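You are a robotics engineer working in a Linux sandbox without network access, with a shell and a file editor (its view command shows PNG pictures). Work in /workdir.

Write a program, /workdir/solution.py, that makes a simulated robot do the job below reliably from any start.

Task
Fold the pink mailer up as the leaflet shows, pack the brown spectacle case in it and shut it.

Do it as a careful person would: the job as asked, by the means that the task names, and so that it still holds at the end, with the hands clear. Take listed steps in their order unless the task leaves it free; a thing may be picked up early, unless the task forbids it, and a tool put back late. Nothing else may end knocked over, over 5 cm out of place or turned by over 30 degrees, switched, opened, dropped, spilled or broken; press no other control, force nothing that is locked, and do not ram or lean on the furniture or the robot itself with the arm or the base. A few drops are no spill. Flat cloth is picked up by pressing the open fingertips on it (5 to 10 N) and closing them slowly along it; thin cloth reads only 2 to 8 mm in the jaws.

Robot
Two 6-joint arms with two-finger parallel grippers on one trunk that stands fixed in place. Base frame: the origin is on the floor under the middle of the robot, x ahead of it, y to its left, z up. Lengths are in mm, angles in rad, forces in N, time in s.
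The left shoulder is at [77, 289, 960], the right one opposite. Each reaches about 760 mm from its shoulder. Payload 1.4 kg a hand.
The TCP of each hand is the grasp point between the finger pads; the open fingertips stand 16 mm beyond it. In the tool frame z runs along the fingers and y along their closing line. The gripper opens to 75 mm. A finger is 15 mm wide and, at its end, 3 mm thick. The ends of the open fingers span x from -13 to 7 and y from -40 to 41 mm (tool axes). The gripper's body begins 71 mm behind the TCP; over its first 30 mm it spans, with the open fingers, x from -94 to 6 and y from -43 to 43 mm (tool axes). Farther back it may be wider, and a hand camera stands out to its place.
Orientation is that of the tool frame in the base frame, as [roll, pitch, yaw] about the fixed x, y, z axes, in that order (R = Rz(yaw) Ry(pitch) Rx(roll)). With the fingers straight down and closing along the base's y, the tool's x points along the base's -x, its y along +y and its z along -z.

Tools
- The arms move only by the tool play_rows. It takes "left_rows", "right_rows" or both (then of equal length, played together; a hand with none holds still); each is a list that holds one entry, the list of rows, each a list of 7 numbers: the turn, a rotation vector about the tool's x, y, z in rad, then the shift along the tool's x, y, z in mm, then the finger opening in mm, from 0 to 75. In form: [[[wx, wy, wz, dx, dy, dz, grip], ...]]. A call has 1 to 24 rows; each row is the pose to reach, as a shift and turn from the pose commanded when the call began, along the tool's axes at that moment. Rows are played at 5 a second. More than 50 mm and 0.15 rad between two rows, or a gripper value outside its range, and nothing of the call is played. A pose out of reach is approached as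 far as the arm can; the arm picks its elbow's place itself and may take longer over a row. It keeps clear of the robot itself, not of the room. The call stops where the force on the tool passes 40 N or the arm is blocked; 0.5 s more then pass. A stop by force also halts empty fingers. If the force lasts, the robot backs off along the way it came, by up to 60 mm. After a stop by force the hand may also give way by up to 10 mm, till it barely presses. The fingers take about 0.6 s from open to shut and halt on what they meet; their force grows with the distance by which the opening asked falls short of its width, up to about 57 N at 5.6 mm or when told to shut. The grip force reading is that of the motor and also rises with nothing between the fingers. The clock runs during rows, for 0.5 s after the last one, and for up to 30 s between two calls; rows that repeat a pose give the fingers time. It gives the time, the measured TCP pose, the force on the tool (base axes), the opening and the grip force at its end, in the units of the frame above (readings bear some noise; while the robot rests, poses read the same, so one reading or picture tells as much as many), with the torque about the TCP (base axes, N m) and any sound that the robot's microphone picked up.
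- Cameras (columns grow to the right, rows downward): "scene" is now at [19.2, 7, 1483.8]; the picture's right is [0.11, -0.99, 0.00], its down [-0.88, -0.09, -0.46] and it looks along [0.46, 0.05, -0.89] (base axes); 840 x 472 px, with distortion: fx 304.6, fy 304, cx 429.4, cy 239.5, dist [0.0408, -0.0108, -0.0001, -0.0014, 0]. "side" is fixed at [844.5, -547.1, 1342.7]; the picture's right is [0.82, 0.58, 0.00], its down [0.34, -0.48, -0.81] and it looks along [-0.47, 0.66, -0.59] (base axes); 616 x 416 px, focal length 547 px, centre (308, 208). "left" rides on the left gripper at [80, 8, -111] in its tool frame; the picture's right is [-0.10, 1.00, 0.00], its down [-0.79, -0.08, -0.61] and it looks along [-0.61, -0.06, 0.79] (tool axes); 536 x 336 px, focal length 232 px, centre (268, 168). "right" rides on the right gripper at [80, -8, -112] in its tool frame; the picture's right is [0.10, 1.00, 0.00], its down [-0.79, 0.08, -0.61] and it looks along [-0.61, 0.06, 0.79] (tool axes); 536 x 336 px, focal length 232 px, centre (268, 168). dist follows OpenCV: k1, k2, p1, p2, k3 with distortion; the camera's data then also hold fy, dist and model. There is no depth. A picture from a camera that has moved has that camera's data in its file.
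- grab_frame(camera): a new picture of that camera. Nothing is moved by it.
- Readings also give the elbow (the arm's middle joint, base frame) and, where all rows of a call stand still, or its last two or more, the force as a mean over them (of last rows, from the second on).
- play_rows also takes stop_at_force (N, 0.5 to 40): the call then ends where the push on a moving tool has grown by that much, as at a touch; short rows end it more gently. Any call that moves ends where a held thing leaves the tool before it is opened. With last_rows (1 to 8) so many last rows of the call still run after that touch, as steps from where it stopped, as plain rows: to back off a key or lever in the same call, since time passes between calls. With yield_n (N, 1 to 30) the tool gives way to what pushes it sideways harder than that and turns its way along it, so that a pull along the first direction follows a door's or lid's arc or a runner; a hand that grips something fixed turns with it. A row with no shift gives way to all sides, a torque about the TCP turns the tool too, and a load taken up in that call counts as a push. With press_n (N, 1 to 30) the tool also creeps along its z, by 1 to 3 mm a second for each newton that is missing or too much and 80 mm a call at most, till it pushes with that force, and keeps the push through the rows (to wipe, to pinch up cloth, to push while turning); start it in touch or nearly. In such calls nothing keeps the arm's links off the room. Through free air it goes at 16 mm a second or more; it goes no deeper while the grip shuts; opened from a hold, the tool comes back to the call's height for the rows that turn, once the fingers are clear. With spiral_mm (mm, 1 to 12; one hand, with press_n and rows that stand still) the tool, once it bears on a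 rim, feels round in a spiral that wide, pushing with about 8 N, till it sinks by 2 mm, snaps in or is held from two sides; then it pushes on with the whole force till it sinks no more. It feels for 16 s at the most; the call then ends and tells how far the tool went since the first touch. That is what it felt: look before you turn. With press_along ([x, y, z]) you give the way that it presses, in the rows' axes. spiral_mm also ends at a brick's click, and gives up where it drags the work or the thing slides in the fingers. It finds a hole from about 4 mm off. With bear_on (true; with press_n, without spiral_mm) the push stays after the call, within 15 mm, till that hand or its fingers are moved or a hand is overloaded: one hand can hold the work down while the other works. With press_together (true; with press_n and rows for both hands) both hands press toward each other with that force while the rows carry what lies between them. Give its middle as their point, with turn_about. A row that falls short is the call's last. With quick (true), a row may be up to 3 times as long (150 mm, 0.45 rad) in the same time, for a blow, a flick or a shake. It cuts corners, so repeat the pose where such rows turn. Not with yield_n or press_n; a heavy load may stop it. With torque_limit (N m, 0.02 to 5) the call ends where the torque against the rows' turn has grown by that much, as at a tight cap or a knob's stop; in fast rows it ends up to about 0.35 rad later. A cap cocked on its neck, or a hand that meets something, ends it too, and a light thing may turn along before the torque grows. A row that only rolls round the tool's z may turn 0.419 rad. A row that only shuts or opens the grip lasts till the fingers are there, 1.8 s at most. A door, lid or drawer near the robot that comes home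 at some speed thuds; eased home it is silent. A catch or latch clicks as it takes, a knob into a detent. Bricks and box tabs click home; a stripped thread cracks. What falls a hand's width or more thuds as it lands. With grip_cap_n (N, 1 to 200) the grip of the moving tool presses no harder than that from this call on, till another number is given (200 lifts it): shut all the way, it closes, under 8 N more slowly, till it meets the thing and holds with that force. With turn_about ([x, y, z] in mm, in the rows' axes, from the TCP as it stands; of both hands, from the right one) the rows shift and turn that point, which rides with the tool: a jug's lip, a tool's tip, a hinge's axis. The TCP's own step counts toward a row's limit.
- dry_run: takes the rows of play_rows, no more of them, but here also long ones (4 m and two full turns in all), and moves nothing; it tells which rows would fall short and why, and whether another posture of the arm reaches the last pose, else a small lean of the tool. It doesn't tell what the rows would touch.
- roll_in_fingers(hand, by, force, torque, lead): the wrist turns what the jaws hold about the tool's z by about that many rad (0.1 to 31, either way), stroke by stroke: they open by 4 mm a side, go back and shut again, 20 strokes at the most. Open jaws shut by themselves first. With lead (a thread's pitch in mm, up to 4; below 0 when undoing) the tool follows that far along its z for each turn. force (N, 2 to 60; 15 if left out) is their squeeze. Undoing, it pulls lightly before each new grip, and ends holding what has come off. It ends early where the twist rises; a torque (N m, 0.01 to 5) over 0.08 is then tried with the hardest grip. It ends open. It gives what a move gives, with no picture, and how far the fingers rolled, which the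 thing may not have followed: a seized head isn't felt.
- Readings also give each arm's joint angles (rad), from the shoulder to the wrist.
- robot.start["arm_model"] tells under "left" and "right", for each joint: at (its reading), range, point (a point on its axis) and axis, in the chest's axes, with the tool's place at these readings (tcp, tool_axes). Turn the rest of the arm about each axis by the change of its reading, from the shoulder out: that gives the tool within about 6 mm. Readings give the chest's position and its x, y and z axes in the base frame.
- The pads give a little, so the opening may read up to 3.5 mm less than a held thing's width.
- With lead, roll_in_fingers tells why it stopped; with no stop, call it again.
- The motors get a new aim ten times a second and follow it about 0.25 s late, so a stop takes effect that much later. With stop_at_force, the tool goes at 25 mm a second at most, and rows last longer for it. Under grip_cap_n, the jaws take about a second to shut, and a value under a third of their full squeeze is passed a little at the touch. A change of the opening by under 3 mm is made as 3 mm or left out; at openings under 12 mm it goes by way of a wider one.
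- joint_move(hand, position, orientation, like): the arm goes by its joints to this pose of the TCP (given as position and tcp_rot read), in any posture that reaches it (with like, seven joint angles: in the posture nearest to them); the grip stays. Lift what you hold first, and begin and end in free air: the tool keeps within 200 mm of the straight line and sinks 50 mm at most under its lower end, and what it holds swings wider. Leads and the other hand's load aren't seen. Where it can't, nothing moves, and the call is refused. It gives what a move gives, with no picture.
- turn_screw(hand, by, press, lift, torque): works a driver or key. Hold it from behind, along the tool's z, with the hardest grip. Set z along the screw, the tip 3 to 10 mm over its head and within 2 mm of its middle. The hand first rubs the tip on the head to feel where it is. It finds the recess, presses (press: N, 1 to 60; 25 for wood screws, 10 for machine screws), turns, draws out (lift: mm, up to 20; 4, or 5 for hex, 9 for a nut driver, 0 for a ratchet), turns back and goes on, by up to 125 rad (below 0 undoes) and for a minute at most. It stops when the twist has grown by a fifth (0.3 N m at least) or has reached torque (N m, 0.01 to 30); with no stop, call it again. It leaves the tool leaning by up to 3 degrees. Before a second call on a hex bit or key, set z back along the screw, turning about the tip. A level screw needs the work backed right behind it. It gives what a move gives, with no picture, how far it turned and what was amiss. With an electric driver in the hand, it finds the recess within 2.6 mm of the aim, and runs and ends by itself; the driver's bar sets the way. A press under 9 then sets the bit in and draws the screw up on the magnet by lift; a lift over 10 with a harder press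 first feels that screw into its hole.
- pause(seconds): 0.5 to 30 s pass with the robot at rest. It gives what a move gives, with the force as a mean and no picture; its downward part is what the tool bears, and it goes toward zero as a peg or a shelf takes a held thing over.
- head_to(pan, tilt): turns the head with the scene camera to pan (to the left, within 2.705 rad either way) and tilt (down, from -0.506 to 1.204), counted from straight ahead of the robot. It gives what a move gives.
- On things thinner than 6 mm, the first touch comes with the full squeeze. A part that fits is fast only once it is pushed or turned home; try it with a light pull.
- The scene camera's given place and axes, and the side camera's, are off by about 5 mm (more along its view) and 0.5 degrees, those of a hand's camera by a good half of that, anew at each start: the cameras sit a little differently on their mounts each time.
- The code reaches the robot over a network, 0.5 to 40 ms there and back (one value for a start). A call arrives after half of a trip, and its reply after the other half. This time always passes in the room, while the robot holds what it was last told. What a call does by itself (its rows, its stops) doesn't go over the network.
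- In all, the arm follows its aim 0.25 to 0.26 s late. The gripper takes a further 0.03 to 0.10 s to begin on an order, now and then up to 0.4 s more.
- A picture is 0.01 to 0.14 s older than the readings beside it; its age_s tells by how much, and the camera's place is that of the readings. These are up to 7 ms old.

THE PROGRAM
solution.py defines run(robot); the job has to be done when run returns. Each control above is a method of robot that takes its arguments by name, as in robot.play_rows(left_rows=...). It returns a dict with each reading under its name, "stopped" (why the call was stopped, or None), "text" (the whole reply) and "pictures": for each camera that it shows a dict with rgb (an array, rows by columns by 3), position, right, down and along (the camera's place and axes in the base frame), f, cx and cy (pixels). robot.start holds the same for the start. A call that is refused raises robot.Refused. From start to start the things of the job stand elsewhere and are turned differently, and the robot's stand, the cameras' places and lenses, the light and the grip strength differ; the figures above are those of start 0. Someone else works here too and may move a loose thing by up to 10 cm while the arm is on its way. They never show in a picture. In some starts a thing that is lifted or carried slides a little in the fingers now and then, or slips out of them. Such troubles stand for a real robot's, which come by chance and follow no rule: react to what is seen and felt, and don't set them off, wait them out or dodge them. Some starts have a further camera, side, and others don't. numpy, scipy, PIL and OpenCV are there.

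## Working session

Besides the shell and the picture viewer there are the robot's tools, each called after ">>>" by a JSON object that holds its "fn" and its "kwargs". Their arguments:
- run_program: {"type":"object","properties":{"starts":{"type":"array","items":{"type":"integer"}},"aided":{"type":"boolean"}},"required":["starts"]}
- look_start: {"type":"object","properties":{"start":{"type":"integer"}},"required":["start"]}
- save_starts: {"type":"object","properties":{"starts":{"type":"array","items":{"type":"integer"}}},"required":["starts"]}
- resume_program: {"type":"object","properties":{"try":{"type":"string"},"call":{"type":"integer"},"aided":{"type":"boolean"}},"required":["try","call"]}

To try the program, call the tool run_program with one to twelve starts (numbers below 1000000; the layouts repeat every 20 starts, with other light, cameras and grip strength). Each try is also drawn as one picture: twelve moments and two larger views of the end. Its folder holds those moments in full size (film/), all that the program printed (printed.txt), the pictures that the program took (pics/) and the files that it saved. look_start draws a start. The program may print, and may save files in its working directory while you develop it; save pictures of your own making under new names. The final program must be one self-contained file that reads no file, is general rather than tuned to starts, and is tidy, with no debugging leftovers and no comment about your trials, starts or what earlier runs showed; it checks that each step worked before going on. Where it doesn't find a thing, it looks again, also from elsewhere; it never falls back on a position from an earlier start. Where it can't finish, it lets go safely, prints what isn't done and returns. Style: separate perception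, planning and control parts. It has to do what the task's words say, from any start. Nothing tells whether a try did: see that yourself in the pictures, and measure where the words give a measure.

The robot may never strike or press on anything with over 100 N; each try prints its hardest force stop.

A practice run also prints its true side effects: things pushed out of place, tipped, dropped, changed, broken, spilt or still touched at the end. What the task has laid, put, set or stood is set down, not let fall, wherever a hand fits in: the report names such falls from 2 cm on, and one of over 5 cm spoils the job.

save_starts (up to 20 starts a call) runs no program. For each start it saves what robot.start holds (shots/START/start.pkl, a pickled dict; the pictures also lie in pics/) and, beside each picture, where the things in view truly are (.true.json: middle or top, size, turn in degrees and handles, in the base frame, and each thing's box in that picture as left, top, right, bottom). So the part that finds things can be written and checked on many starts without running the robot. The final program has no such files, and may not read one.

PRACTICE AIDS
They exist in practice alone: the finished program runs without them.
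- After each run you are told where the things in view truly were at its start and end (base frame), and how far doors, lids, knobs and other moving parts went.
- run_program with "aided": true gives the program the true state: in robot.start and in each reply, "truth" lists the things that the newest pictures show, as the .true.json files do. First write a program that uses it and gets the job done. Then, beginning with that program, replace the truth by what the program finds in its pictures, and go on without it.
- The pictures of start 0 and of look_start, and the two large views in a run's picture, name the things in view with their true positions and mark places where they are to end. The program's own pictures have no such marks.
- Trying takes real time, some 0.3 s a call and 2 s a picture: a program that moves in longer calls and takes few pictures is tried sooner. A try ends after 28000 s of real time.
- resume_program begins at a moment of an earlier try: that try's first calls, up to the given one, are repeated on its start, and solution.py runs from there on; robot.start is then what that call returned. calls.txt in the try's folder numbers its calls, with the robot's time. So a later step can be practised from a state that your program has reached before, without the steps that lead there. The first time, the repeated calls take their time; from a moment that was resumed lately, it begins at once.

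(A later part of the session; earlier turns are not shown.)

```bash
cd /workdir; ./odd 148 | sed -n '60,140p'
```

```text
1@63 409,113,-17 [0 1 0]
    packed [0 7 19] 2 seen [1 6 1]
=== 148_start113
 calibrated [8, 8] 1.19
1@62 277,150,-53 [0 1 0]
4@116 lift side flap left 1 426,-18,-70 [0 2 -1] LI=14
5@127 lift side flap right 1 424,-7,-71 [-1 -12 2]
6@144 lift side flap right 2 423,-4,-71 [0 -3 0] RI=20
7@161 lift side flap left 2 422,-5,-71 [0 1 -1] LI=31
    packed [5 5 19] 3 seen [5 4 3]
23@571 centre case 1 418,-31,-73 [-2 1 -6]
    packed [2 9 19] 2 seen [3 7 2]
24@583 centre case 2 418,-31,-73 [0 0 0]
    packed [2 6 19] 2 seen [2 4 1]
=== 148_start114
 calibrated [8, 8] 1.01
 fetch_case: the case isn't in the jaws
1@72 317,32,-54 [0 2 1]
    packed [4 6 19] 1 seen [7 5 0]
19@537 centre case 1 416,-17,-67 [0 0 -1]
    packed [2 7 19] 2 seen [3 5 1]
20@549 centre case 2 413,-18,-67 [0 0 -2]
    packed [1 6 19] 2 seen [3 5 1]
21@561 centre case 3 409,-20,-69 [-1 0 -5]
    packed [0 7 19] 2 seen [1 6 2]
=== 148_start115
 calibrated [8, 8] 0.79
 fetch_case: the case isn't in the jaws
1@84 384,60,-72 [0 0 1]
    packed [3 7 19] 2 seen [4 6 1]
19@544 centre case 1 421,-7,-75 [-1 0 -3]
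    packed [2 7 19] 3 seen [3 6 1]
20@556 centre case 2 417,-9,-76 [-1 0 -4]
    packed [1 8 19] 2 seen [3 6 2]
21@568 centre case 3 414,-10,-76 [-1 1 -4]
    packed [3 7 19] 1 seen [2 5 0]
28@690 fold tuck 1 402,2,-85 [1 -2 5] tuck=45
29@715 fold tuck 2 398,3,-86 [-1 -1 -4] tuck=69
=== 148_start116
 calibrated [7, 7] 0.7
1@61 259,122,-48 [0 1 1] ERR LFE+133
6@153 lift front wall 1 441,-13,-67 [3 7 18] front=23
7@174 scoop back wall 1 441,-14,-67 [0 0 0] front=11
8@195 lift front wall 2 448,-17,-67 [0 6 5] front=22
9@216 scoop back wall 2 447,-19,-67 [0 1 -1] front=16 back=44
 close_side_wall: the right wall isn't in the jaws
17@438 close side wall right 1 401,-18,-74 [-4 -11 -12] front=82 RO=51 RT=61 RI=12
19@493 close side wall right 2 420,-23,-70 [1 1 1] back=87 RO=90 RT=82 RI=98 RFE=90 RBE=90 ERR LFE-7
    packed [0 5 19] 2 seen [1 2 2]
=== 148_start118
 calibrated [8, 8] 0.87
 !! t95 ["right hand out of reach, : row 1 (row 1: the arm can't take that pose from this posture; short by 0.0 mm and 0.052 
1@64 423,-49,-57 [0 0 0]
 !! t910 ["right hand out of reach, : row 1 (row 1: the arm can't take that pose from this posture; short by 0.0 mm and 0.052
    packed [-1 10 19] 2 seen [0 10 3]
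 !! t952 ["right hand out of reach, : row 1 (row 1: the arm can't take that pose from this posture; short by 0.0 mm and 0.07 
21@546 centre case 1 394,3,-88 [-1 1 -4]
    packed [1 13 19] 3 seen [0 11 1]
```

```bash
cd /workdir; cat src/p6_control.py; grep -n "EAR_HOLDS\|WALL_HOLDS" -A3 src/p5_plan.py | head -40
```

```text
# ------------------------------------------------------------------ control

NO_LOAD = np.zeros((2, 3))
SHORTFALL = re.compile(r"row (\d+): ([^;]*); short by ([\d.]+) mm and ([\d.]+) rad")


def rows_between(a, b):
    change = difference(a, b)
    return 1 + int(max(np.linalg.norm(change[3:]) / 45, np.linalg.norm(change[:3]) / 8))


def in_step(paths):
    """Both hands' lists as one list of pairs, the shorter one drawn out."""
    length = max(map(len, paths.values()))
    return [{side: path[max((k + 1) * len(path) // length - 1, 0)] for side, path in paths.items()}
            for k in range(length)]


class Hands:
    """Moves both soft arms, making up for their sag, their friction and the loads wanted."""
    FRICTION = np.radians([0.36, 0.72, 0.5, 0.36, 0.48, 0.36])
    FLEX = 0.55
    SAG = np.radians([0, 0.05, -0.12, 0.03, -0.03, 0])

    def __init__(self, robot):
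        self.robot, self.reading = robot, robot.start
        self.arms = {side: Arm(robot.start, side) for side in SIDES}
        self.commanded = {side: read_pose(robot.start, side) for side in SIDES}
        self.sense = {side: np.zeros(6) for side in SIDES}
        self.aim = {side: self.joints(side) for side in SIDES}
        self.goal = dict(self.aim)
        self.load = dict.fromkeys(SIDES, NO_LOAD)
        self.opening = dict.fromkeys(SIDES, OPEN)
        self.astray, self.unsure = set(), set()

    def joints(self, side):
        return self.arms[side].read_joints(self.reading) - BACKLASH * self.sense[side]

    def tool(self, side):
        return self.arms[side].true_pose(self.joints(side))

    def lag(self, side, frame, way):
        """How far a hand still is from a way."""
        return way.place() - apply(inverse(frame) @ self.tool(side), way.point)

    def width(self, side):
        return self.reading[f"{side}_grip_width"]

    def trace(self, side, frame, ways, step):
        """The joint angles, load and opening at even steps along straight stages."""
        arm, joints = self.arms[side], self.goal[side]
        last, stages = (arm.true_pose(joints), self.load[side], self.opening[side]), []
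        for way in ways:
            tool, force = frame @ way.tool, frame[:3, :3] @ way.force
            load = np.array([force, np.cross(tool[:3, :3] @ way.point, force) + frame[:3, :3] @ way.torque])
            opening = last[2] if way.opening is None else way.opening
            change = difference(last[0], tool)
            count = 1 + int(max(np.linalg.norm(change[3:]) / step, np.linalg.norm(change[:3]) / 7,
                                np.linalg.norm(force - last[1][0]) / 4, abs(opening - last[2]) / 25))
            for share in np.arange(1, count + 1) / count:
                joints = arm.reach(last[0] @ nudge(change * share), way.point, joints)
                stages.append((joints, last[1] + (load - last[1]) * share,
                               last[2] + (opening - last[2]) * share))
            last = (tool, load, opening)
        return stages

    def follow(self, frame, paths, step=12, grip=None, **options):
        """Each hand named passes through its ways, which are given in the frame."""
        for side in self.astray & set(paths):
            self.set_anew(side)
        paths = {side: self.trace(side, frame, ways, step) for side, ways in paths.items()}
        if grip is not None:
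            paths = {side: [(joints, load, grip) for joints, load, _ in stages]
                     for side, stages in paths.items()}
        self.play(paths, **options)

    def drive(self, frame, paths, step=6, most=14):
        """Follows the ways one by one, pushing harder or less hard by how far each hand lags."""
        extra = dict.fromkeys(paths, 0.0)
        for ways in zip(*paths.values()):
            ways = dict(zip(paths, ways))
            self.follow(frame, {side: [way.pushing(way.drive * extra[side])]
                                for side, way in ways.items()}, step)
            for side, way in ways.items():
                lag = self.lag(side, frame, way) @ way.drive
                extra[side] = np.clip(extra[side] + 0.22 * lag, -way.force @ way.drive, most)
                self.on_step(side, frame, way, extra[side])

    def chase(self, frame, paths, most=20):
        """Follows both hands' ways one by one, aiming beyond them by how far each hand lags.

        The left hand backs the work. Where it gives way along the frame's y, the right one
        follows, and that one also pushes harder as it lags. Returns whether the backing held.
        """
        lead, extra = {side: np.zeros(3) for side in paths}, dict.fromkeys(paths, 0.0)
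        for stage, ways in enumerate(zip(*paths.values())):
            ways = dict(zip(paths, ways))
            self.follow(frame, {side: [way.shifted(lead[side]).pushing(way.force + way.drive * extra[side])]
                                for side, way in ways.items()}, 6)
            lags = {side: self.lag(side, frame, way) + way.force * self.FLEX for side, way in ways.items()}
            for side, way in ways.items():
                lag = lags[side] - lags["left"] * Y
                lead[side] += 0.6 * lag
                lead[side] *= most / max(np.linalg.norm(lead[side]), most)
                if side == "right" and way.force @ way.drive > 2:
                    extra[side] = np.clip(extra[side] + 0.13 * lag @ way.drive, -3, 6)
                self.on_step(side, frame, way, extra[side])
            if stage > 3 and (ways["left"].force * self.FLEX - lags["left"]) @ Y > 6.5:
                return False
        return True

    def on_step(self, *a): pass

    def grip(self, side, opening, cap=200, rows=3):
        self.play({side: [(self.goal[side], self.load[side], opening)] * rows}, grip_cap_n=cap)

    def dwell(self, seconds):
        """Holds still, so that a bent crease takes more of a set."""
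        self.reading = self.robot.pause(seconds=seconds)

    def swing(self, **goals):
        """Each hand named goes by its joints to a (joint angles, opening), in free air."""
        paths = {}
        for side, (joints, opening) in goals.items():
            off = difference(self.commanded[side], read_pose(self.reading, side))
            if side in self.astray | self.unsure or np.linalg.norm(off * [4, 4, 4, 1, 1, 1]) > 18:
                self.set_anew(side)
            count = 1 + int(np.abs((joints - self.goal[side]) * [2, 2, 2, 1, 1, 1]).max() / 0.12)
            paths[side] = [(self.goal[side] + (joints - self.goal[side]) * (k + 1) / count,
                            NO_LOAD, opening) for k in range(count)]
        self.play(paths)

    def back_off(self):
        """Whatever the arms were last told, the jaws open a little; low hands draw back and rise."""
        rows, draws = {}, [(0, 0)] * 3 + [(20, 3), (45, 10), (65, 35), (75, 70)]
        for side in SIDES:
            self.opening[side] = min(self.width(side) + (40 if self.width(side) > 1 else 0), OPEN)
            tool = read_pose(self.reading, side)
            back, up = np.array([-Z, tool[2, :3]]) * (tool[2, 3] < TABLE_Z + 190)
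            shifts = [back * a + up * b for a, b in draws]
            rows[f"{side}_rows"] = [[[0, 0, 0, *shift.tolist(), self.opening[side]] for shift in shifts]]
        self.reading = self.robot.play_rows(**rows, grip_cap_n=200)
        self.astray.update(SIDES)

    def set_anew(self, side):
        """After a move that fell short, gives the arm a known aim again, close to where it is."""
        arm, now = self.arms[side], read_pose(self.reading, side)
        self.astray.discard(side)
        self.unsure.add(side)
        self.commanded[side] = now
        for shift in (Z * 10, unit(arm.points[1] + Z * 300 - now[:3, 3]) * 30):
            tool = pose(np.eye(3), shift) @ now
            try:
                self.reading = self.robot.joint_move(
                    hand=side, position=tool[:3, 3].tolist(), like=self.reading[f"{side}_joint angles"],
                    orientation=Rotation.from_matrix(tool[:3, :3]).as_euler("xyz").tolist())
            except self.robot.Refused:
                continue
            self.commanded[side] = tool
            self.unsure.discard(side)
            break
        self.sense[side], self.load[side] = np.zeros(6), NO_LOAD
        self.aim[side] = self.goal[side] = arm.solve(self.commanded[side], self.joints(side), true=False)[0]

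    def aims(self, side, stages):
        """What to ask of the joints so that they come to the stages' angles and loads."""
        arm, result = self.arms[side], []
        for joints, load, opening in stages:
            change = joints - self.goal[side]
            self.sense[side] = np.where(np.abs(change) > 0.001, np.sign(change), self.sense[side])
            lead = arm.jacobian(joints)[1].T @ load.ravel() / 1000 / STIFFNESS
            aim = np.clip(joints + lead + self.FRICTION * self.sense[side] + self.SAG, *arm.limits)
            count = rows_between(arm.chain(self.aim[side])[0], arm.chain(aim)[0])
            result += [(arm.chain(self.aim[side] + (aim - self.aim[side]) * (k + 1) / count)[0],
                        opening) for k in range(count)]
            self.aim[side], self.goal[side] = aim, joints
            self.load[side], self.opening[side] = load, opening
        return result

    def row(self, side, tool, opening):
        step = difference(self.commanded[side], tool)
        return [*np.radians(step[:3]).tolist(), *step[3:].tolist(), float(opening)]

    def play(self, paths, **options):
        """Plays the stages. It goes on if a flap leaves the jaws or, once, a row falls barely short."""
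        queue, spared = in_step({side: self.aims(side, stages) for side, stages in paths.items()}), False
        while queue:
            batch = [step for step in queue[:24] if step.keys() == queue[0].keys()]
            rows = {f"{side}_rows": [[self.row(side, *step[side]) for step in batch]] for side in batch[0]}
            try:
                self.reading = self.robot.play_rows(**rows, **options)
                self.on_reply()
                stop = self.reading["stopped"]
            except self.robot.Refused as refusal:
                stop = str(refusal)
            if not stop and "out of reach" in self.reading["text"]:
                short = SHORTFALL.search(self.reading["text"])
                if short and not spared and float(short[3]) < 4.5 and float(short[4]) < 0.1:
                    batch, spared = batch[:int(short[1])], True
                    self.unsure.update(batch[0])
                else:
                    stop = short[2] if short else "a hand fell short of its place"
            if not stop:
                self.commanded.update({side: tool for side, (tool, _) in batch[-1].items()})
                queue = queue[len(batch):]
            elif "left the tool" in stop:
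                row = re.search(r"row (\d+)", stop)
                queue = queue[int(row[1]) - 1 if row else 0:]
                queue = self.taking_up(queue[0]) + queue[1:]
            else:
                self.astray.update(SIDES)
                raise Trouble(stop)

    def taking_up(self, step):
        """The steps by which both hands regain their aims, which a stop has set to their readings."""
        paths = {}
        for side in SIDES:
            now, held = read_pose(self.reading, side), self.arms[side].chain(self.aim[side])[0]
            tool, opening = step.get(side, (held, self.opening[side]))
            count = 2 + 2 * rows_between(now, tool)
            paths[side] = [(between(now, tool, (k + 1) / count), opening) for k in range(count)]
            self.commanded[side] = now
        self.unsure.update(SIDES)
        return in_step(paths)

    def on_reply(self): pass
411:EAR_HOLDS = {"right": ((78, 0), 14, -5, 36, -4), "left": ((-65, -3), 14, 186, -20, 0)}
412-
413-
414-def ear_ways(rests, ear, angles):
--
419:WALL_HOLDS = {"left": ((-42, -6), 17, 270, -10, -23), "right": ((32, -12), 17, 268, 8, -24)}
420-
421-
422-def astride(side, out, height, opening, lean, tilt=30, swivel=0):
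```

```bash
cd /workdir; cat step; grep -n ">>\|LOOK" runs/148_start110/printed.txt | cut -c1-260 | sed -n '1,70p'
```

```text
#!/bin/sh
# step RUN_startS 'name n'
awk -v k=">> $2" 'index($0,k)==1{p=1} p{print} /^LOOK/{if(p)exit}' /workdir/runs/$1/out.txt | sed 's/the commanded pose is now the measured one//' | cut -c1-${3:-135}
```

```bash
cd /workdir; grep -n ">>\|^LOOK" runs/148_start110/out.txt | cut -c1-300 | sed -n '22,46p'; ./step 148_start110 'slide blank 2' 220;  ./step 148_start110 'fold ears left 2' 220
```

```text
166:LOOK12 call 272 t502 at 445,-11,-65 moved [2 1 3] vs [1 2 1] 0.90 front=87 back=78 LI=24 LFE=-35 LBE=-6 RI=21 RFE=-35 RBE=-6 cpu3 ERR 
167:>> fold ears left 1
192:LOOK13 call 308 t564 at 444,-11,-64 moved [0 -1 -1] vs [1 1 0] 0.92 front=80 back=70 LI=24 LFE=89 LBE=82 RI=21 RFE=-35 RBE=-6 cpu3 ERR 
193:>> fold ears right 1
218:LOOK14 call 345 t631 at 444,-11,-64 moved [0 0 0] vs [1 2 0] 0.96 front=74 back=67 LI=24 LFE=89 LBE=82 RI=21 RFE=78 RBE=80 cpu3 ERR 
219:>> crease side wall right 1
239:LOOK15 call 379 t695 at 444,-11,-65 moved [0 0 0] vs [1 2 1] 0.95 front=75 back=66 LI=24 LFE=89 LBE=82 RO=26 RT=48 RI=12 RFE=78 RBE=80 cpu3 ERR 
240:>> square walls 1
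247:LOOK16 call 397 t730 at 442,-13,-64 moved [1 1 -2] vs [0 3 1] 0.89 front=86 back=78 LI=24 LFE=88 LBE=81 RO=18 RT=48 RI=12 RFE=78 RBE=79 cpu3 ERR 
248:>> close side wall right 1
268:LOOK17 call 447 t798 at 445,-11,-61 moved [3 0 3] vs [1 2 2] 0.90 front=87 back=87 LI=24 LFE=88 LBE=81 RO=90 RT=80 RI=100 RFE=90 RBE=90 cpu3 ERR 
269:>> shift tray 1
271:LOOK18 call 458 t818 at 425,-20,-70 moved [0 0 0] vs [0 2 2] 0.86 front=89 back=88 LI=24 LFE=88 LBE=81 RO=90 RT=80 RI=100 RFE=90 RBE=90 cpu3 ERR LFE-90
272:>> fold ears left 2
276:LOOK19 call 468 t836 at 429,16,-68 moved [2 -33 16] vs [1 2 1] 0.89 front=89 back=88 LI=24 LFE=88 LBE=81 RO=90 RT=80 RI=100 RFE=90 RBE=90 cpu6 ERR 
277:LOOK20 call 472 t843 at 429,17,-68 moved [0 -1 1] vs [1 1 2] 0.89 front=88 back=88 LI=24 LFE=88 LBE=81 RO=90 RT=80 RI=100 RFE=90 RBE=90 cpu3 ERR 
278:>> shift tray 1
280:LOOK21 call 483 t864 at 428,-20,-69 moved [1 1 3] vs [1 3 2] 0.88 front=89 back=88 LI=24 LFE=88 LBE=81 RO=90 RT=80 RI=100 RFE=90 RBE=90 cpu3 ERR 
281:>> crease side wall left 1
301:LOOK22 call 520 t930 at 428,-21,-69 moved [1 3 -1] vs [1 2 2] 0.89 front=89 back=88 LO=24 LT=45 LI=20 LFE=88 LBE=82 RO=90 RT=80 RI=100 RFE=90 RBE=90 cpu3 ERR 
302:>> close side wall left 1
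323:LOOK23 call 567 t999 at 431,-28,-69 moved [0 9 0] vs [0 2 2] 0.83 front=89 back=89 LO=90 LT=84 LI=95 LFE=90 LBE=90 RO=90 RT=80 RI=100 RFE=90 RBE=90 cpu2 ERR 
324:>> level roll left 1
326:LOOK24 call 576 t1017 at 431,-27,-69 moved [0 -1 0] vs [0 2 3] 0.83 front=89 back=89 LO=89 LT=90 LI=89 LFE=90 LBE=90 RO=90 RT=80 RI=100 RFE=90 RBE=90 cpu2 ERR 
327:>> level roll right 1
>> slide blank 2
  .l [-89 129 2] err [1 1 -1] F10-0 box [-11 452 -5] 
  .r [63 -92 -3] err [-9 0 -6] F10-2 box [-11 452 -5] 
  ~~ box [-3, 1, -2] call 84 slide_blank | bench.hands.drive(ROOM, {side: along for side, (_, along) in plans.ite
  .l [-85 130 2] err [-1 -5 -1] F10-0 box [-14 454 -8] 
  .r [59 -94 -2] err [0 1 -5] F10-2 box [-14 454 -8] 
  ~~ box [-6, 0, -5] call 85 slide_blank | bench.hands.drive(ROOM, {side: along for side, (_, along) in plans.ite
  .l [-82 132 2] err [1 -8 -1] F10-1 box [-20 453 -13] 
  .r [56 -94 -3] err [3 0 -6] F10-1 box [-20 453 -13] 
  ~~ box [-5, 0, -3] call 86 slide_blank | bench.hands.drive(ROOM, {side: along for side, (_, along) in plans.ite
  .l [-80 133 2] err [-1 -8 -1] F10-1 box [-25 452 -16] 
  .r [49 -97 -2] err [3 1 -5] F10-1 box [-25 452 -16] 
  ~~ box [-5, 0, -3] call 87 slide_blank | bench.hands.drive(ROOM, {side: along for side, (_, along) in plans.ite
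  .l [-76 135 2] err [-2 -8 -1] F10-1 box [-30 451 -19] 
  .r [36 -104 -2] err [-5 0 -5] F10-2 box [-30 451 -19] 
  ~~ box [-4, 2, -1] call 88 slide_blank | bench.hands.drive(ROOM, {side: along for side, (_, along) in plans.ite
  .l [-73 135 1] err [-4 -8 -2] F10-0 box [-34 452 -21] 
  .r [32 -107 -2] err [3 -1 -4] F10-1 box [-34 452 -21] 
  ~~ box [-7, 1, -5] call 89 slide_blank | bench.hands.drive(ROOM, {side: along for side, (_, along) in plans.ite
  .l [-72 138 1] err [0 -6 -1] F10-1 box [-41 450 -26] 
  .r [27 -111 -2] err [-1 -2 -4] F10-1 box [-41 450 -26] 
  ~~ box [-3, -2, -3] call 90 slide_blank | bench.hands.drive(ROOM, {side: along for side, (_, along) in plans.ite
  .l [-69 139 2] err [-9 -1 -1] F10+1 box [-44 447 -27] 
  .r [22 -114 -1] err [2 -2 -4] F10-1 box [-44 447 -27] 
  !! t150 ['stopped in row 2 (right hand): the force on the tool passed its limit at 40 N (the readings are from after the stop); ']
  ~~ box [-7, 14, 3] call 91 slide_blank | bench.hands.drive(ROOM, {side: along for side, (_, along) in plans.ite
slide_blank: stopped in row 2 (right hand): the force on the tool passed its limit at 40 N (the readings are from after the stop); 
LOOK3 call 98 t156 at 460,-36,-51 moved [-41 11 -28] vs [0 2 0] 0.96  cpu9 ERR 
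>> fold ears left 2
  !! t829 ['stopped in row 11 (right hand): the force on the tool passed its limit at 40 N (the readings are from after the stop); ']
  ~~ box [1, -33, 16] call 461 fold_ears | bench.hold(OTHER[side], holding(*EAR_HOLDS[OTHER[side]]))
fold_ears: stopped in row 11 (right hand): the force on the tool passed its limit at 40 N (the readings are from after the stop); 
LOOK19 call 468 t836 at 429,16,-68 moved [2 -33 16] vs [1 2 1] 0.89 front=89 back=88 LI=24 LFE=88 LBE=81 RO=90 RT=80 RI=100 RFE=90 RBE=90 cpu6 ERR 
```

```bash
cd /workdir; sed -n 1,330p src/p5_plan.py
```

```text
# ------------------------------------------------------------------ planning


class Way:
    """One stage of a hand's path: its pose, its opening, and the force that a point of it exerts.

    drive is the direction in which it has to push harder if that point lags behind.
    """

    def __init__(self, tool, opening=None, point=TIP, force=0, drive=0, torque=0):
        self.tool, self.opening, self.point = tool, opening, point
        self.force, self.drive, self.torque = (np.zeros(3) + each for each in (force, drive, torque))

    def place(self):
        return apply(self.tool, self.point)

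    def eased(self):
        return Way(self.tool, self.opening, self.point)

    def shifted(self, shift):
        return Way(pose(np.eye(3), shift) @ self.tool, self.opening, self.point)

    def offsets(self, *shifts):
        return [self.shifted(shift) for shift in shifts]

    def raised(self, height):
        return self.shifted(Z * height)

    def backed(self, length):
        return self.shifted(-self.tool[:3, 2] * length)

    def swivelled(self, angle):
        matrix = turn(Z, angle) @ self.tool[:3, :3]
        return Way(pose(matrix, self.place() - matrix @ self.point), self.opening, self.point)

    def pushing(self, more, drive=0):
        return Way(self.tool, self.opening, self.point, self.force + more, self.drive + drive, self.torque)


def stance(camera, lean_x=0.0, lean_y=0.0):
    """A hand pointing down, its camera toward that bearing, its wrist leant toward x and y."""
    return rotation(np.radians([-lean_y, lean_x, 0])) @ turn(Z, camera) @ np.diag([1.0, -1, -1])


def at(matrix, place, point=TIP, opening=0.0, **push):
    """The way that brings a point of the hand to a place."""
    return Way(pose(matrix, np.asarray(place, float) - matrix @ point), opening, point, **push)


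def pad(matrix, toward, opening=OPEN):
    """The inner edge of the fingertip that lies in that direction."""
    return TIP + Y * np.sign(matrix[:, 1] @ toward) * opening / 2


HAND_HULL = np.vstack([finger_corners(1, OPEN), finger_corners(-1, OPEN), PALM, CAMERA_BODY])
INWARD = unit([1, 1, 0])


def is_clear(arm, joints, floor, depth):
    """Whether hand and wrist are above a height, off the robot's body and not too far in."""
    tool, axles, _ = arm.chain(joints)
    points = np.vstack([apply(tool, HAND_HULL), axles[3:] - [40, 0, 40]])
    return (points[:, 2].min() > floor and (points @ INWARD).max() < depth
            and not ((points[:, 0] < 215) & (points[:, 2] < 875)).any()
            and np.linalg.norm(points[:, :2], axis=1).min() > 190
            and (joints > arm.limits[0] + 0.05).all() and (joints < arm.limits[1] - 0.05).all())


def rest_joints(arm):
    s = SIDES[arm.side]
    return arm.solve(pose(stance(180 - 20 * s), [270, 370 * s, 980]), arm.home)[0]


def survey_joints(arm, frame, seed, count=8):
    """Postures as unlike as may be, one after another, from which the hand sees the blank."""
    random, depth = np.random.default_rng(seed), frame[:3, 3] @ INWARD + 200
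    start, options = rest_joints(arm), []
    for _ in range(600):
        target = apply(frame, [random.uniform(-60, 60), random.uniform(-30, 70), 0])
        home = bearing(arm.points[1] - target)
        toward, lean = home + random.uniform(-120, 120), random.uniform(0, 45)
        matrix = stance(home + random.uniform(-100, 100), lean * cos(toward), lean * sin(toward))
        camera = pose(matrix, [0, 0, 0]) @ arm.mount
        place = target - camera[:3, 2] * random.uniform(250, 340) - camera[:3, 3]
        if camera[2, 2] < -0.6:
            joints, miss = arm.solve(pose(matrix, place), start)
            if miss < 1 and 0.5 < joints[2] < 2.7 and is_clear(arm, joints, TABLE_Z + 80, depth):
                options.append(joints)
        if len(options) == 60:
            break
    chosen = [np.median(options, 0)]
    while len(chosen) <= count:
        chosen.append(max(options, key=lambda a: min(np.linalg.norm(a - b) for b in chosen)))
    route, left = [start], chosen[1:]
    while left:
        route.append(left.pop(np.argmin([np.linalg.norm(a - route[-1]) for a in left])))
    return route[1:]


def lookout_joints(arm, target, toward, distance, near, steepest):
    """The posture in which the hand's camera looks at the target from that bearing.

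    The picture begins so near before the target, which keeps the most of it clear of the fingers.
    """
    out = np.array([cos(toward), sin(toward), 0])
    for slant in range(steepest, 80, 5):
        eye = target + distance * (out * sin(slant) + Z * cos(slant))
        lean = bearing([eye[2] - TABLE_Z, distance * sin(slant) - near])
        matrix = stance(toward, *out[:2] * lean)
        joints, miss = arm.solve(pose(matrix, eye - matrix @ arm.mount[:3, 3]), arm.home)
        if miss < 1 and joints[2] > 0.4:
            break
    return joints


def work_frame(table, farther=0):
    """Where on the table the mailer is folded: between the arms, its lid away from them."""
    footing = [(98, -56, 0), (0, -108, 0), (200, 0, 0)]
    for y in range(-20, 200, 5):
        frame = on_table(425 + farther, y, -70)
        if least_margin(table, apply(frame, footing)) > 20:
            return frame
    raise Trouble("there is no room on the table to fold the mailer")


def can_reach(arm, tools):
    """Whether an arm gets to the poses one after another, with its elbow still bent."""
    joints = arm.home
    for tool in tools:
        joints, miss = arm.solve(tool, joints)
        if miss > 1 or joints[2] < 0.3:
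            return False
    return True


def hovering(way):
    return way.raised(30).backed(35)


def easiest(options, scales, way_for, usable):
    """The usable way with the smallest options, or None."""
    ordered = sorted(product(*options), key=lambda option: np.linalg.norm(np.divide(option, scales)))
    return next(filter(usable, (way_for(*option) for option in ordered)), None)


def can_come_down(arm, frame, way):
    return can_reach(arm, [frame @ stage.tool for stage in (hovering(way), way.raised(30), way)])


def case_grasp(arm, case, place=None):
    """The jaws across the case, the wrist leaning toward its nearer end, so as to reach the place too."""
    end, flank = np.sign(apply(inverse(case), arm.points[1])[:2])

    def way_for(lean, tilt, along):
        matrix = turn(X, -flank * tilt) @ stance(90 - 90 * end, end * lean)
        return at(matrix, [end * along, 0, 5 + 40 * sin(tilt) + max(lean - 33, 0) / 2], opening=OPEN)

    def usable(way):
        return can_come_down(arm, case, way) and (
            place is None or can_come_down(arm, case_frame(arm, place, way), way))

    return easiest(((0, 15, 30, 40, 47), (0, 6, 12), (0, 20, 40, 55)), (25, 8, 22), way_for, usable)


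def case_hook(arm, case):
    """Both fingertips behind a case that lies too far off and broadside to be grasped."""
    end, flank = np.sign(apply(inverse(case), arm.points[1])[:2])

    def way_for(lean, skew, along):
        toward = flank * (90 - skew * end)
        return at(stance(toward, lean * cos(toward), lean * sin(toward)),
                  [end * along, -flank * (42 + 37 * sin(skew)), 18], TIP_EDGE, OPEN)

    return easiest(((30, 40, 45, 50), (0, 15, 30), (0, 20, 40)), (25, 15, 20), way_for,
                   lambda way: can_come_down(arm, case, way))


def case_touch(arm, case):
    """A shut hand, stretched out flat, that presses on a case too far off even to be hooked."""
    home = apply(inverse(case), arm.points[1])
    toward = bearing(home)

    def way_for(lean, along):
        return at(stance(toward + 90, lean * cos(toward), lean * sin(toward)),
                  [np.sign(home[0]) * along, -8 * sin(toward), CASE[2] + 2], force=-Z * 5)

    return easiest(((47, 56, 64), (0, 20, 40, 55)), (25, 20), way_for,
                   lambda way: can_come_down(arm, case, way))


def case_frame(arm, place, grasp):
    """The case at a place, with the end by which it's grasped toward the arm's shoulder."""
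    return on_table(*place[:2], bearing(arm.points[1] - place) + 180 * (grasp.tool[0, 0] < 0))


def seat_way(held):
    """Sets the held case down on the base, the wrist leaning to the right and away from the lid."""
    level = max((pose(turn(Z, yaw), [0.5, 2, BOARD]) @ held.tool for yaw in (0, 180)),
                key=lambda tool: tool[0, 0])
    tilt = 17 - np.degrees(np.arcsin(level[1, 2]))
    return at(turn(X, tilt) @ level[:3, :3], apply(level, TIP) + Z * 12 * abs(sin(tilt)))


def packed_grasp(case):
    return Way(case @ at(turn(X, 15) @ stance(0, 25), [15, 2, 12]).tool, 64)


def pressing(arm, place, **push):
    """A shut hand on a place near the table, leaning toward its shoulder as far as it must."""
    home = arm.points[1] - place
    lean, toward = np.clip((np.linalg.norm(home[:2]) - 430) / 3.8, 0, 50), bearing(home)
    return at(stance(toward, lean * cos(toward), lean * sin(toward)), place, **push)


def drag_tracks(arms, table, frame, goal):
    """For each hand, the track of a spot on the blank by which it's slid toward the goal."""
    spots = np.array(list(product(range(-190, 191, 20), range(-90, 251, 20), [BOARD])))
    rim = 18 * np.array([(cos(a), sin(a), 0) for a in range(0, 360, 45)])
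    spots = spots[(panel_at(spots[:, None] + rim) >= 0).all(1)]
    for share in (1, 0.6, 0.3):
        tracks = np.stack([apply(between(frame, goal, part), spots)
                           for part in np.linspace(0, share, 9)], 1)
        usable = np.array([t[:, 0].min() > 315 and least_margin(table, t) > 25 for t in tracks])
        reach = [np.linalg.norm(tracks - arm.points[1], axis=2).max(1) for arm in arms.values()]
        strain = [np.where(usable & (r < 635), np.maximum(r, 520), np.inf) for r in reach]
        apart = tracks[:, None] - tracks[None]
        span = np.linalg.norm(apart[:, :, 0], axis=-1)
        cost = np.where((span > 200) & (apart[..., 1].min(-1) > 150),
                        strain[0][:, None] + strain[1] - span / 3, np.inf)
        if np.isfinite(cost.min()):
            return dict(zip(arms, tracks[list(np.unravel_index(cost.argmin(), cost.shape))]))
    raise Trouble("the blank is out of the hands' reach")


def drag_ways(arm, track, press):
    """The ways of a hand that comes down on a spot, and of one that slides it along a track."""
    down, length = -Z * press, np.linalg.norm(track[-1] - track[0])
    drive = (track[-1] - track[0]) / max(length, 10)
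    return ([pressing(arm, track[0] + Z * 50), pressing(arm, track[0] + Z * 4),
             pressing(arm, track[0], force=down)],
            [pressing(arm, place, force=down + 0.5 * press * drive, drive=drive)
             for place in [*track, track[-1]]])


def lift_landing(arm, frame, out):
    """Open fingers astride a side flap: one comes down inside its top crease, one beyond its edge.

    The wrist leans toward the robot as far as the arm needs for the pivot and the camera has room.
    """
    for lean in (15, 22, 29, 35):
        matrix = turn(np.cross(out, Z), -4.5) @ stance(270, 0, -lean)
        way = at(matrix, out * 134.5 + Z * (BOARD + 5 * sin(lean - 15)), pad(matrix, -out), OPEN)
        if (can_reach(arm, [frame @ lift_way(way, out, tilt).tool for tilt in (0, 25, 50)])
                or apply(frame @ way.tool, CAMERA_BODY)[:, 0].min() < 270):
            break
    return [way.raised(80), way.raised(12), way.raised(4), way.pushing(-Z * 15)]


def lift_way(landed, out, tilt, press=21):
    """The hand pivots on the inner fingertip, so that the outer one takes the flap's edge up."""
    return at(turn(np.cross(out, Z), tilt) @ landed.tool[:3, :3], landed.place(), landed.point,
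              landed.opening, force=-Z * press)


def flap_lift_ways():
    """Jaws outside the left flap and over it, then with the blank tilted a lot and a little."""
    outside, under = (astride("left", out, 7, 30, 45, 2) for out in (220, 194))
    return [outside, under] + [at(turn(X, -tilt) @ under.tool[:3, :3], [-out, 0, height], under.point)
                               for tilt, out, height in ((6, 190, 110), (4, 197, 50))]


def front_pinch_ways():
    """Jaws that slide over the lifted front wall and shut on it, bending it up."""
    matrix = turn(X, 40) @ stance(0, 30)
    return [at(matrix, [28, y, z], pad(matrix, -Y, opening), opening) for y, z, opening in
            ((-91, 6, 62), (-90, 6, 45), (-89, 7, 30), (-80, 13, 15), (-68, 22, 0))]


def through(keys, step=16):
    """Rows of numbers filled in between, so that the first one changes by a step at most."""
    keys = np.array(keys, float)
    rows = [keys[0]]
    for a, b in zip(keys, keys[1:]):
        count = max(1, int(np.ceil(abs(b[0] - a[0]) / step)))
        rows += [a + (b - a) * (k + 1) / count for k in range(count)]
    return rows


def folding(rests, folds, panel, spot, matrix, point=TIP, opening=0.0, stay=0.0):
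    """The way that holds creases at the given angles by pushing on a spot of a panel's outside.

    stay is a further force toward the crease, which keeps the finger on and the mailer down.
    """
    poses = panel_poses({**rests, **folds})
    frame, (creases, axes) = poses[NAMES.index(panel)], crease_lines(poses)
    place = apply(frame, [*spot, -BOARD / 2])
    levers = [np.cross(axes[j], place - creases[j]) for j in map(NAMES.index, folds)]
    moments = [crease_moment(name, angle, rests.get(name, 0)) for name, angle in folds.items()]
    force = np.linalg.lstsq(levers, moments, rcond=None)[0] - frame[:3, :3] @ PANELS[panel][2] * stay
    return at(matrix, place, point, opening, force=force, drive=frame[:3, 2])


def rolling(rests, folds, panel, edge, matrix, opening, stay=0.0, depth=13, back=False):
    """A finger that takes a panel along by its edge and rolls over that onto its face.

    It reaches past the edge by the depth, and pushes with the pad of the outer finger
    or else with the back of the inner one.
    """
    out, frame = PANELS[panel][2], panel_poses({**rests, **folds})[NAMES.index(panel)]
    facing = Y * np.sign(matrix[:, 1] @ -out)
    tip = TIP + facing * (opening / 2 + 2.5 if back else -opening / 2)
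    shank = tip + depth * (0.27 * back * facing - Z)
    if matrix @ (tip - shank) @ frame[:3, 2] > 0:
        return folding(rests, folds, panel, edge - out[:2] * depth, matrix, tip, opening, stay)
    askew = 1 - (matrix @ facing @ frame[:3, 2]) ** 2
    return folding(rests, folds, panel, edge, matrix, shank, opening, stay + 2.5 * askew ** 0.5)


def holding(place, force, *lean):
    """A shut hand that comes down on the base to keep it from sliding."""
    way = at(stance(*lean), [*place, BOARD])
    above = way.backed(90)
    return [above.shifted(-Y * max(above.place()[1] + 30, 0)), way.raised(14), way.raised(4),
            way.pushing(-Z * force)]


def blend(angle, marks, *stances):
    """The stance that lies among those given as the angle does among their marks."""
    return stance(*(np.interp(angle, marks, values) for values in zip(*stances)))
```

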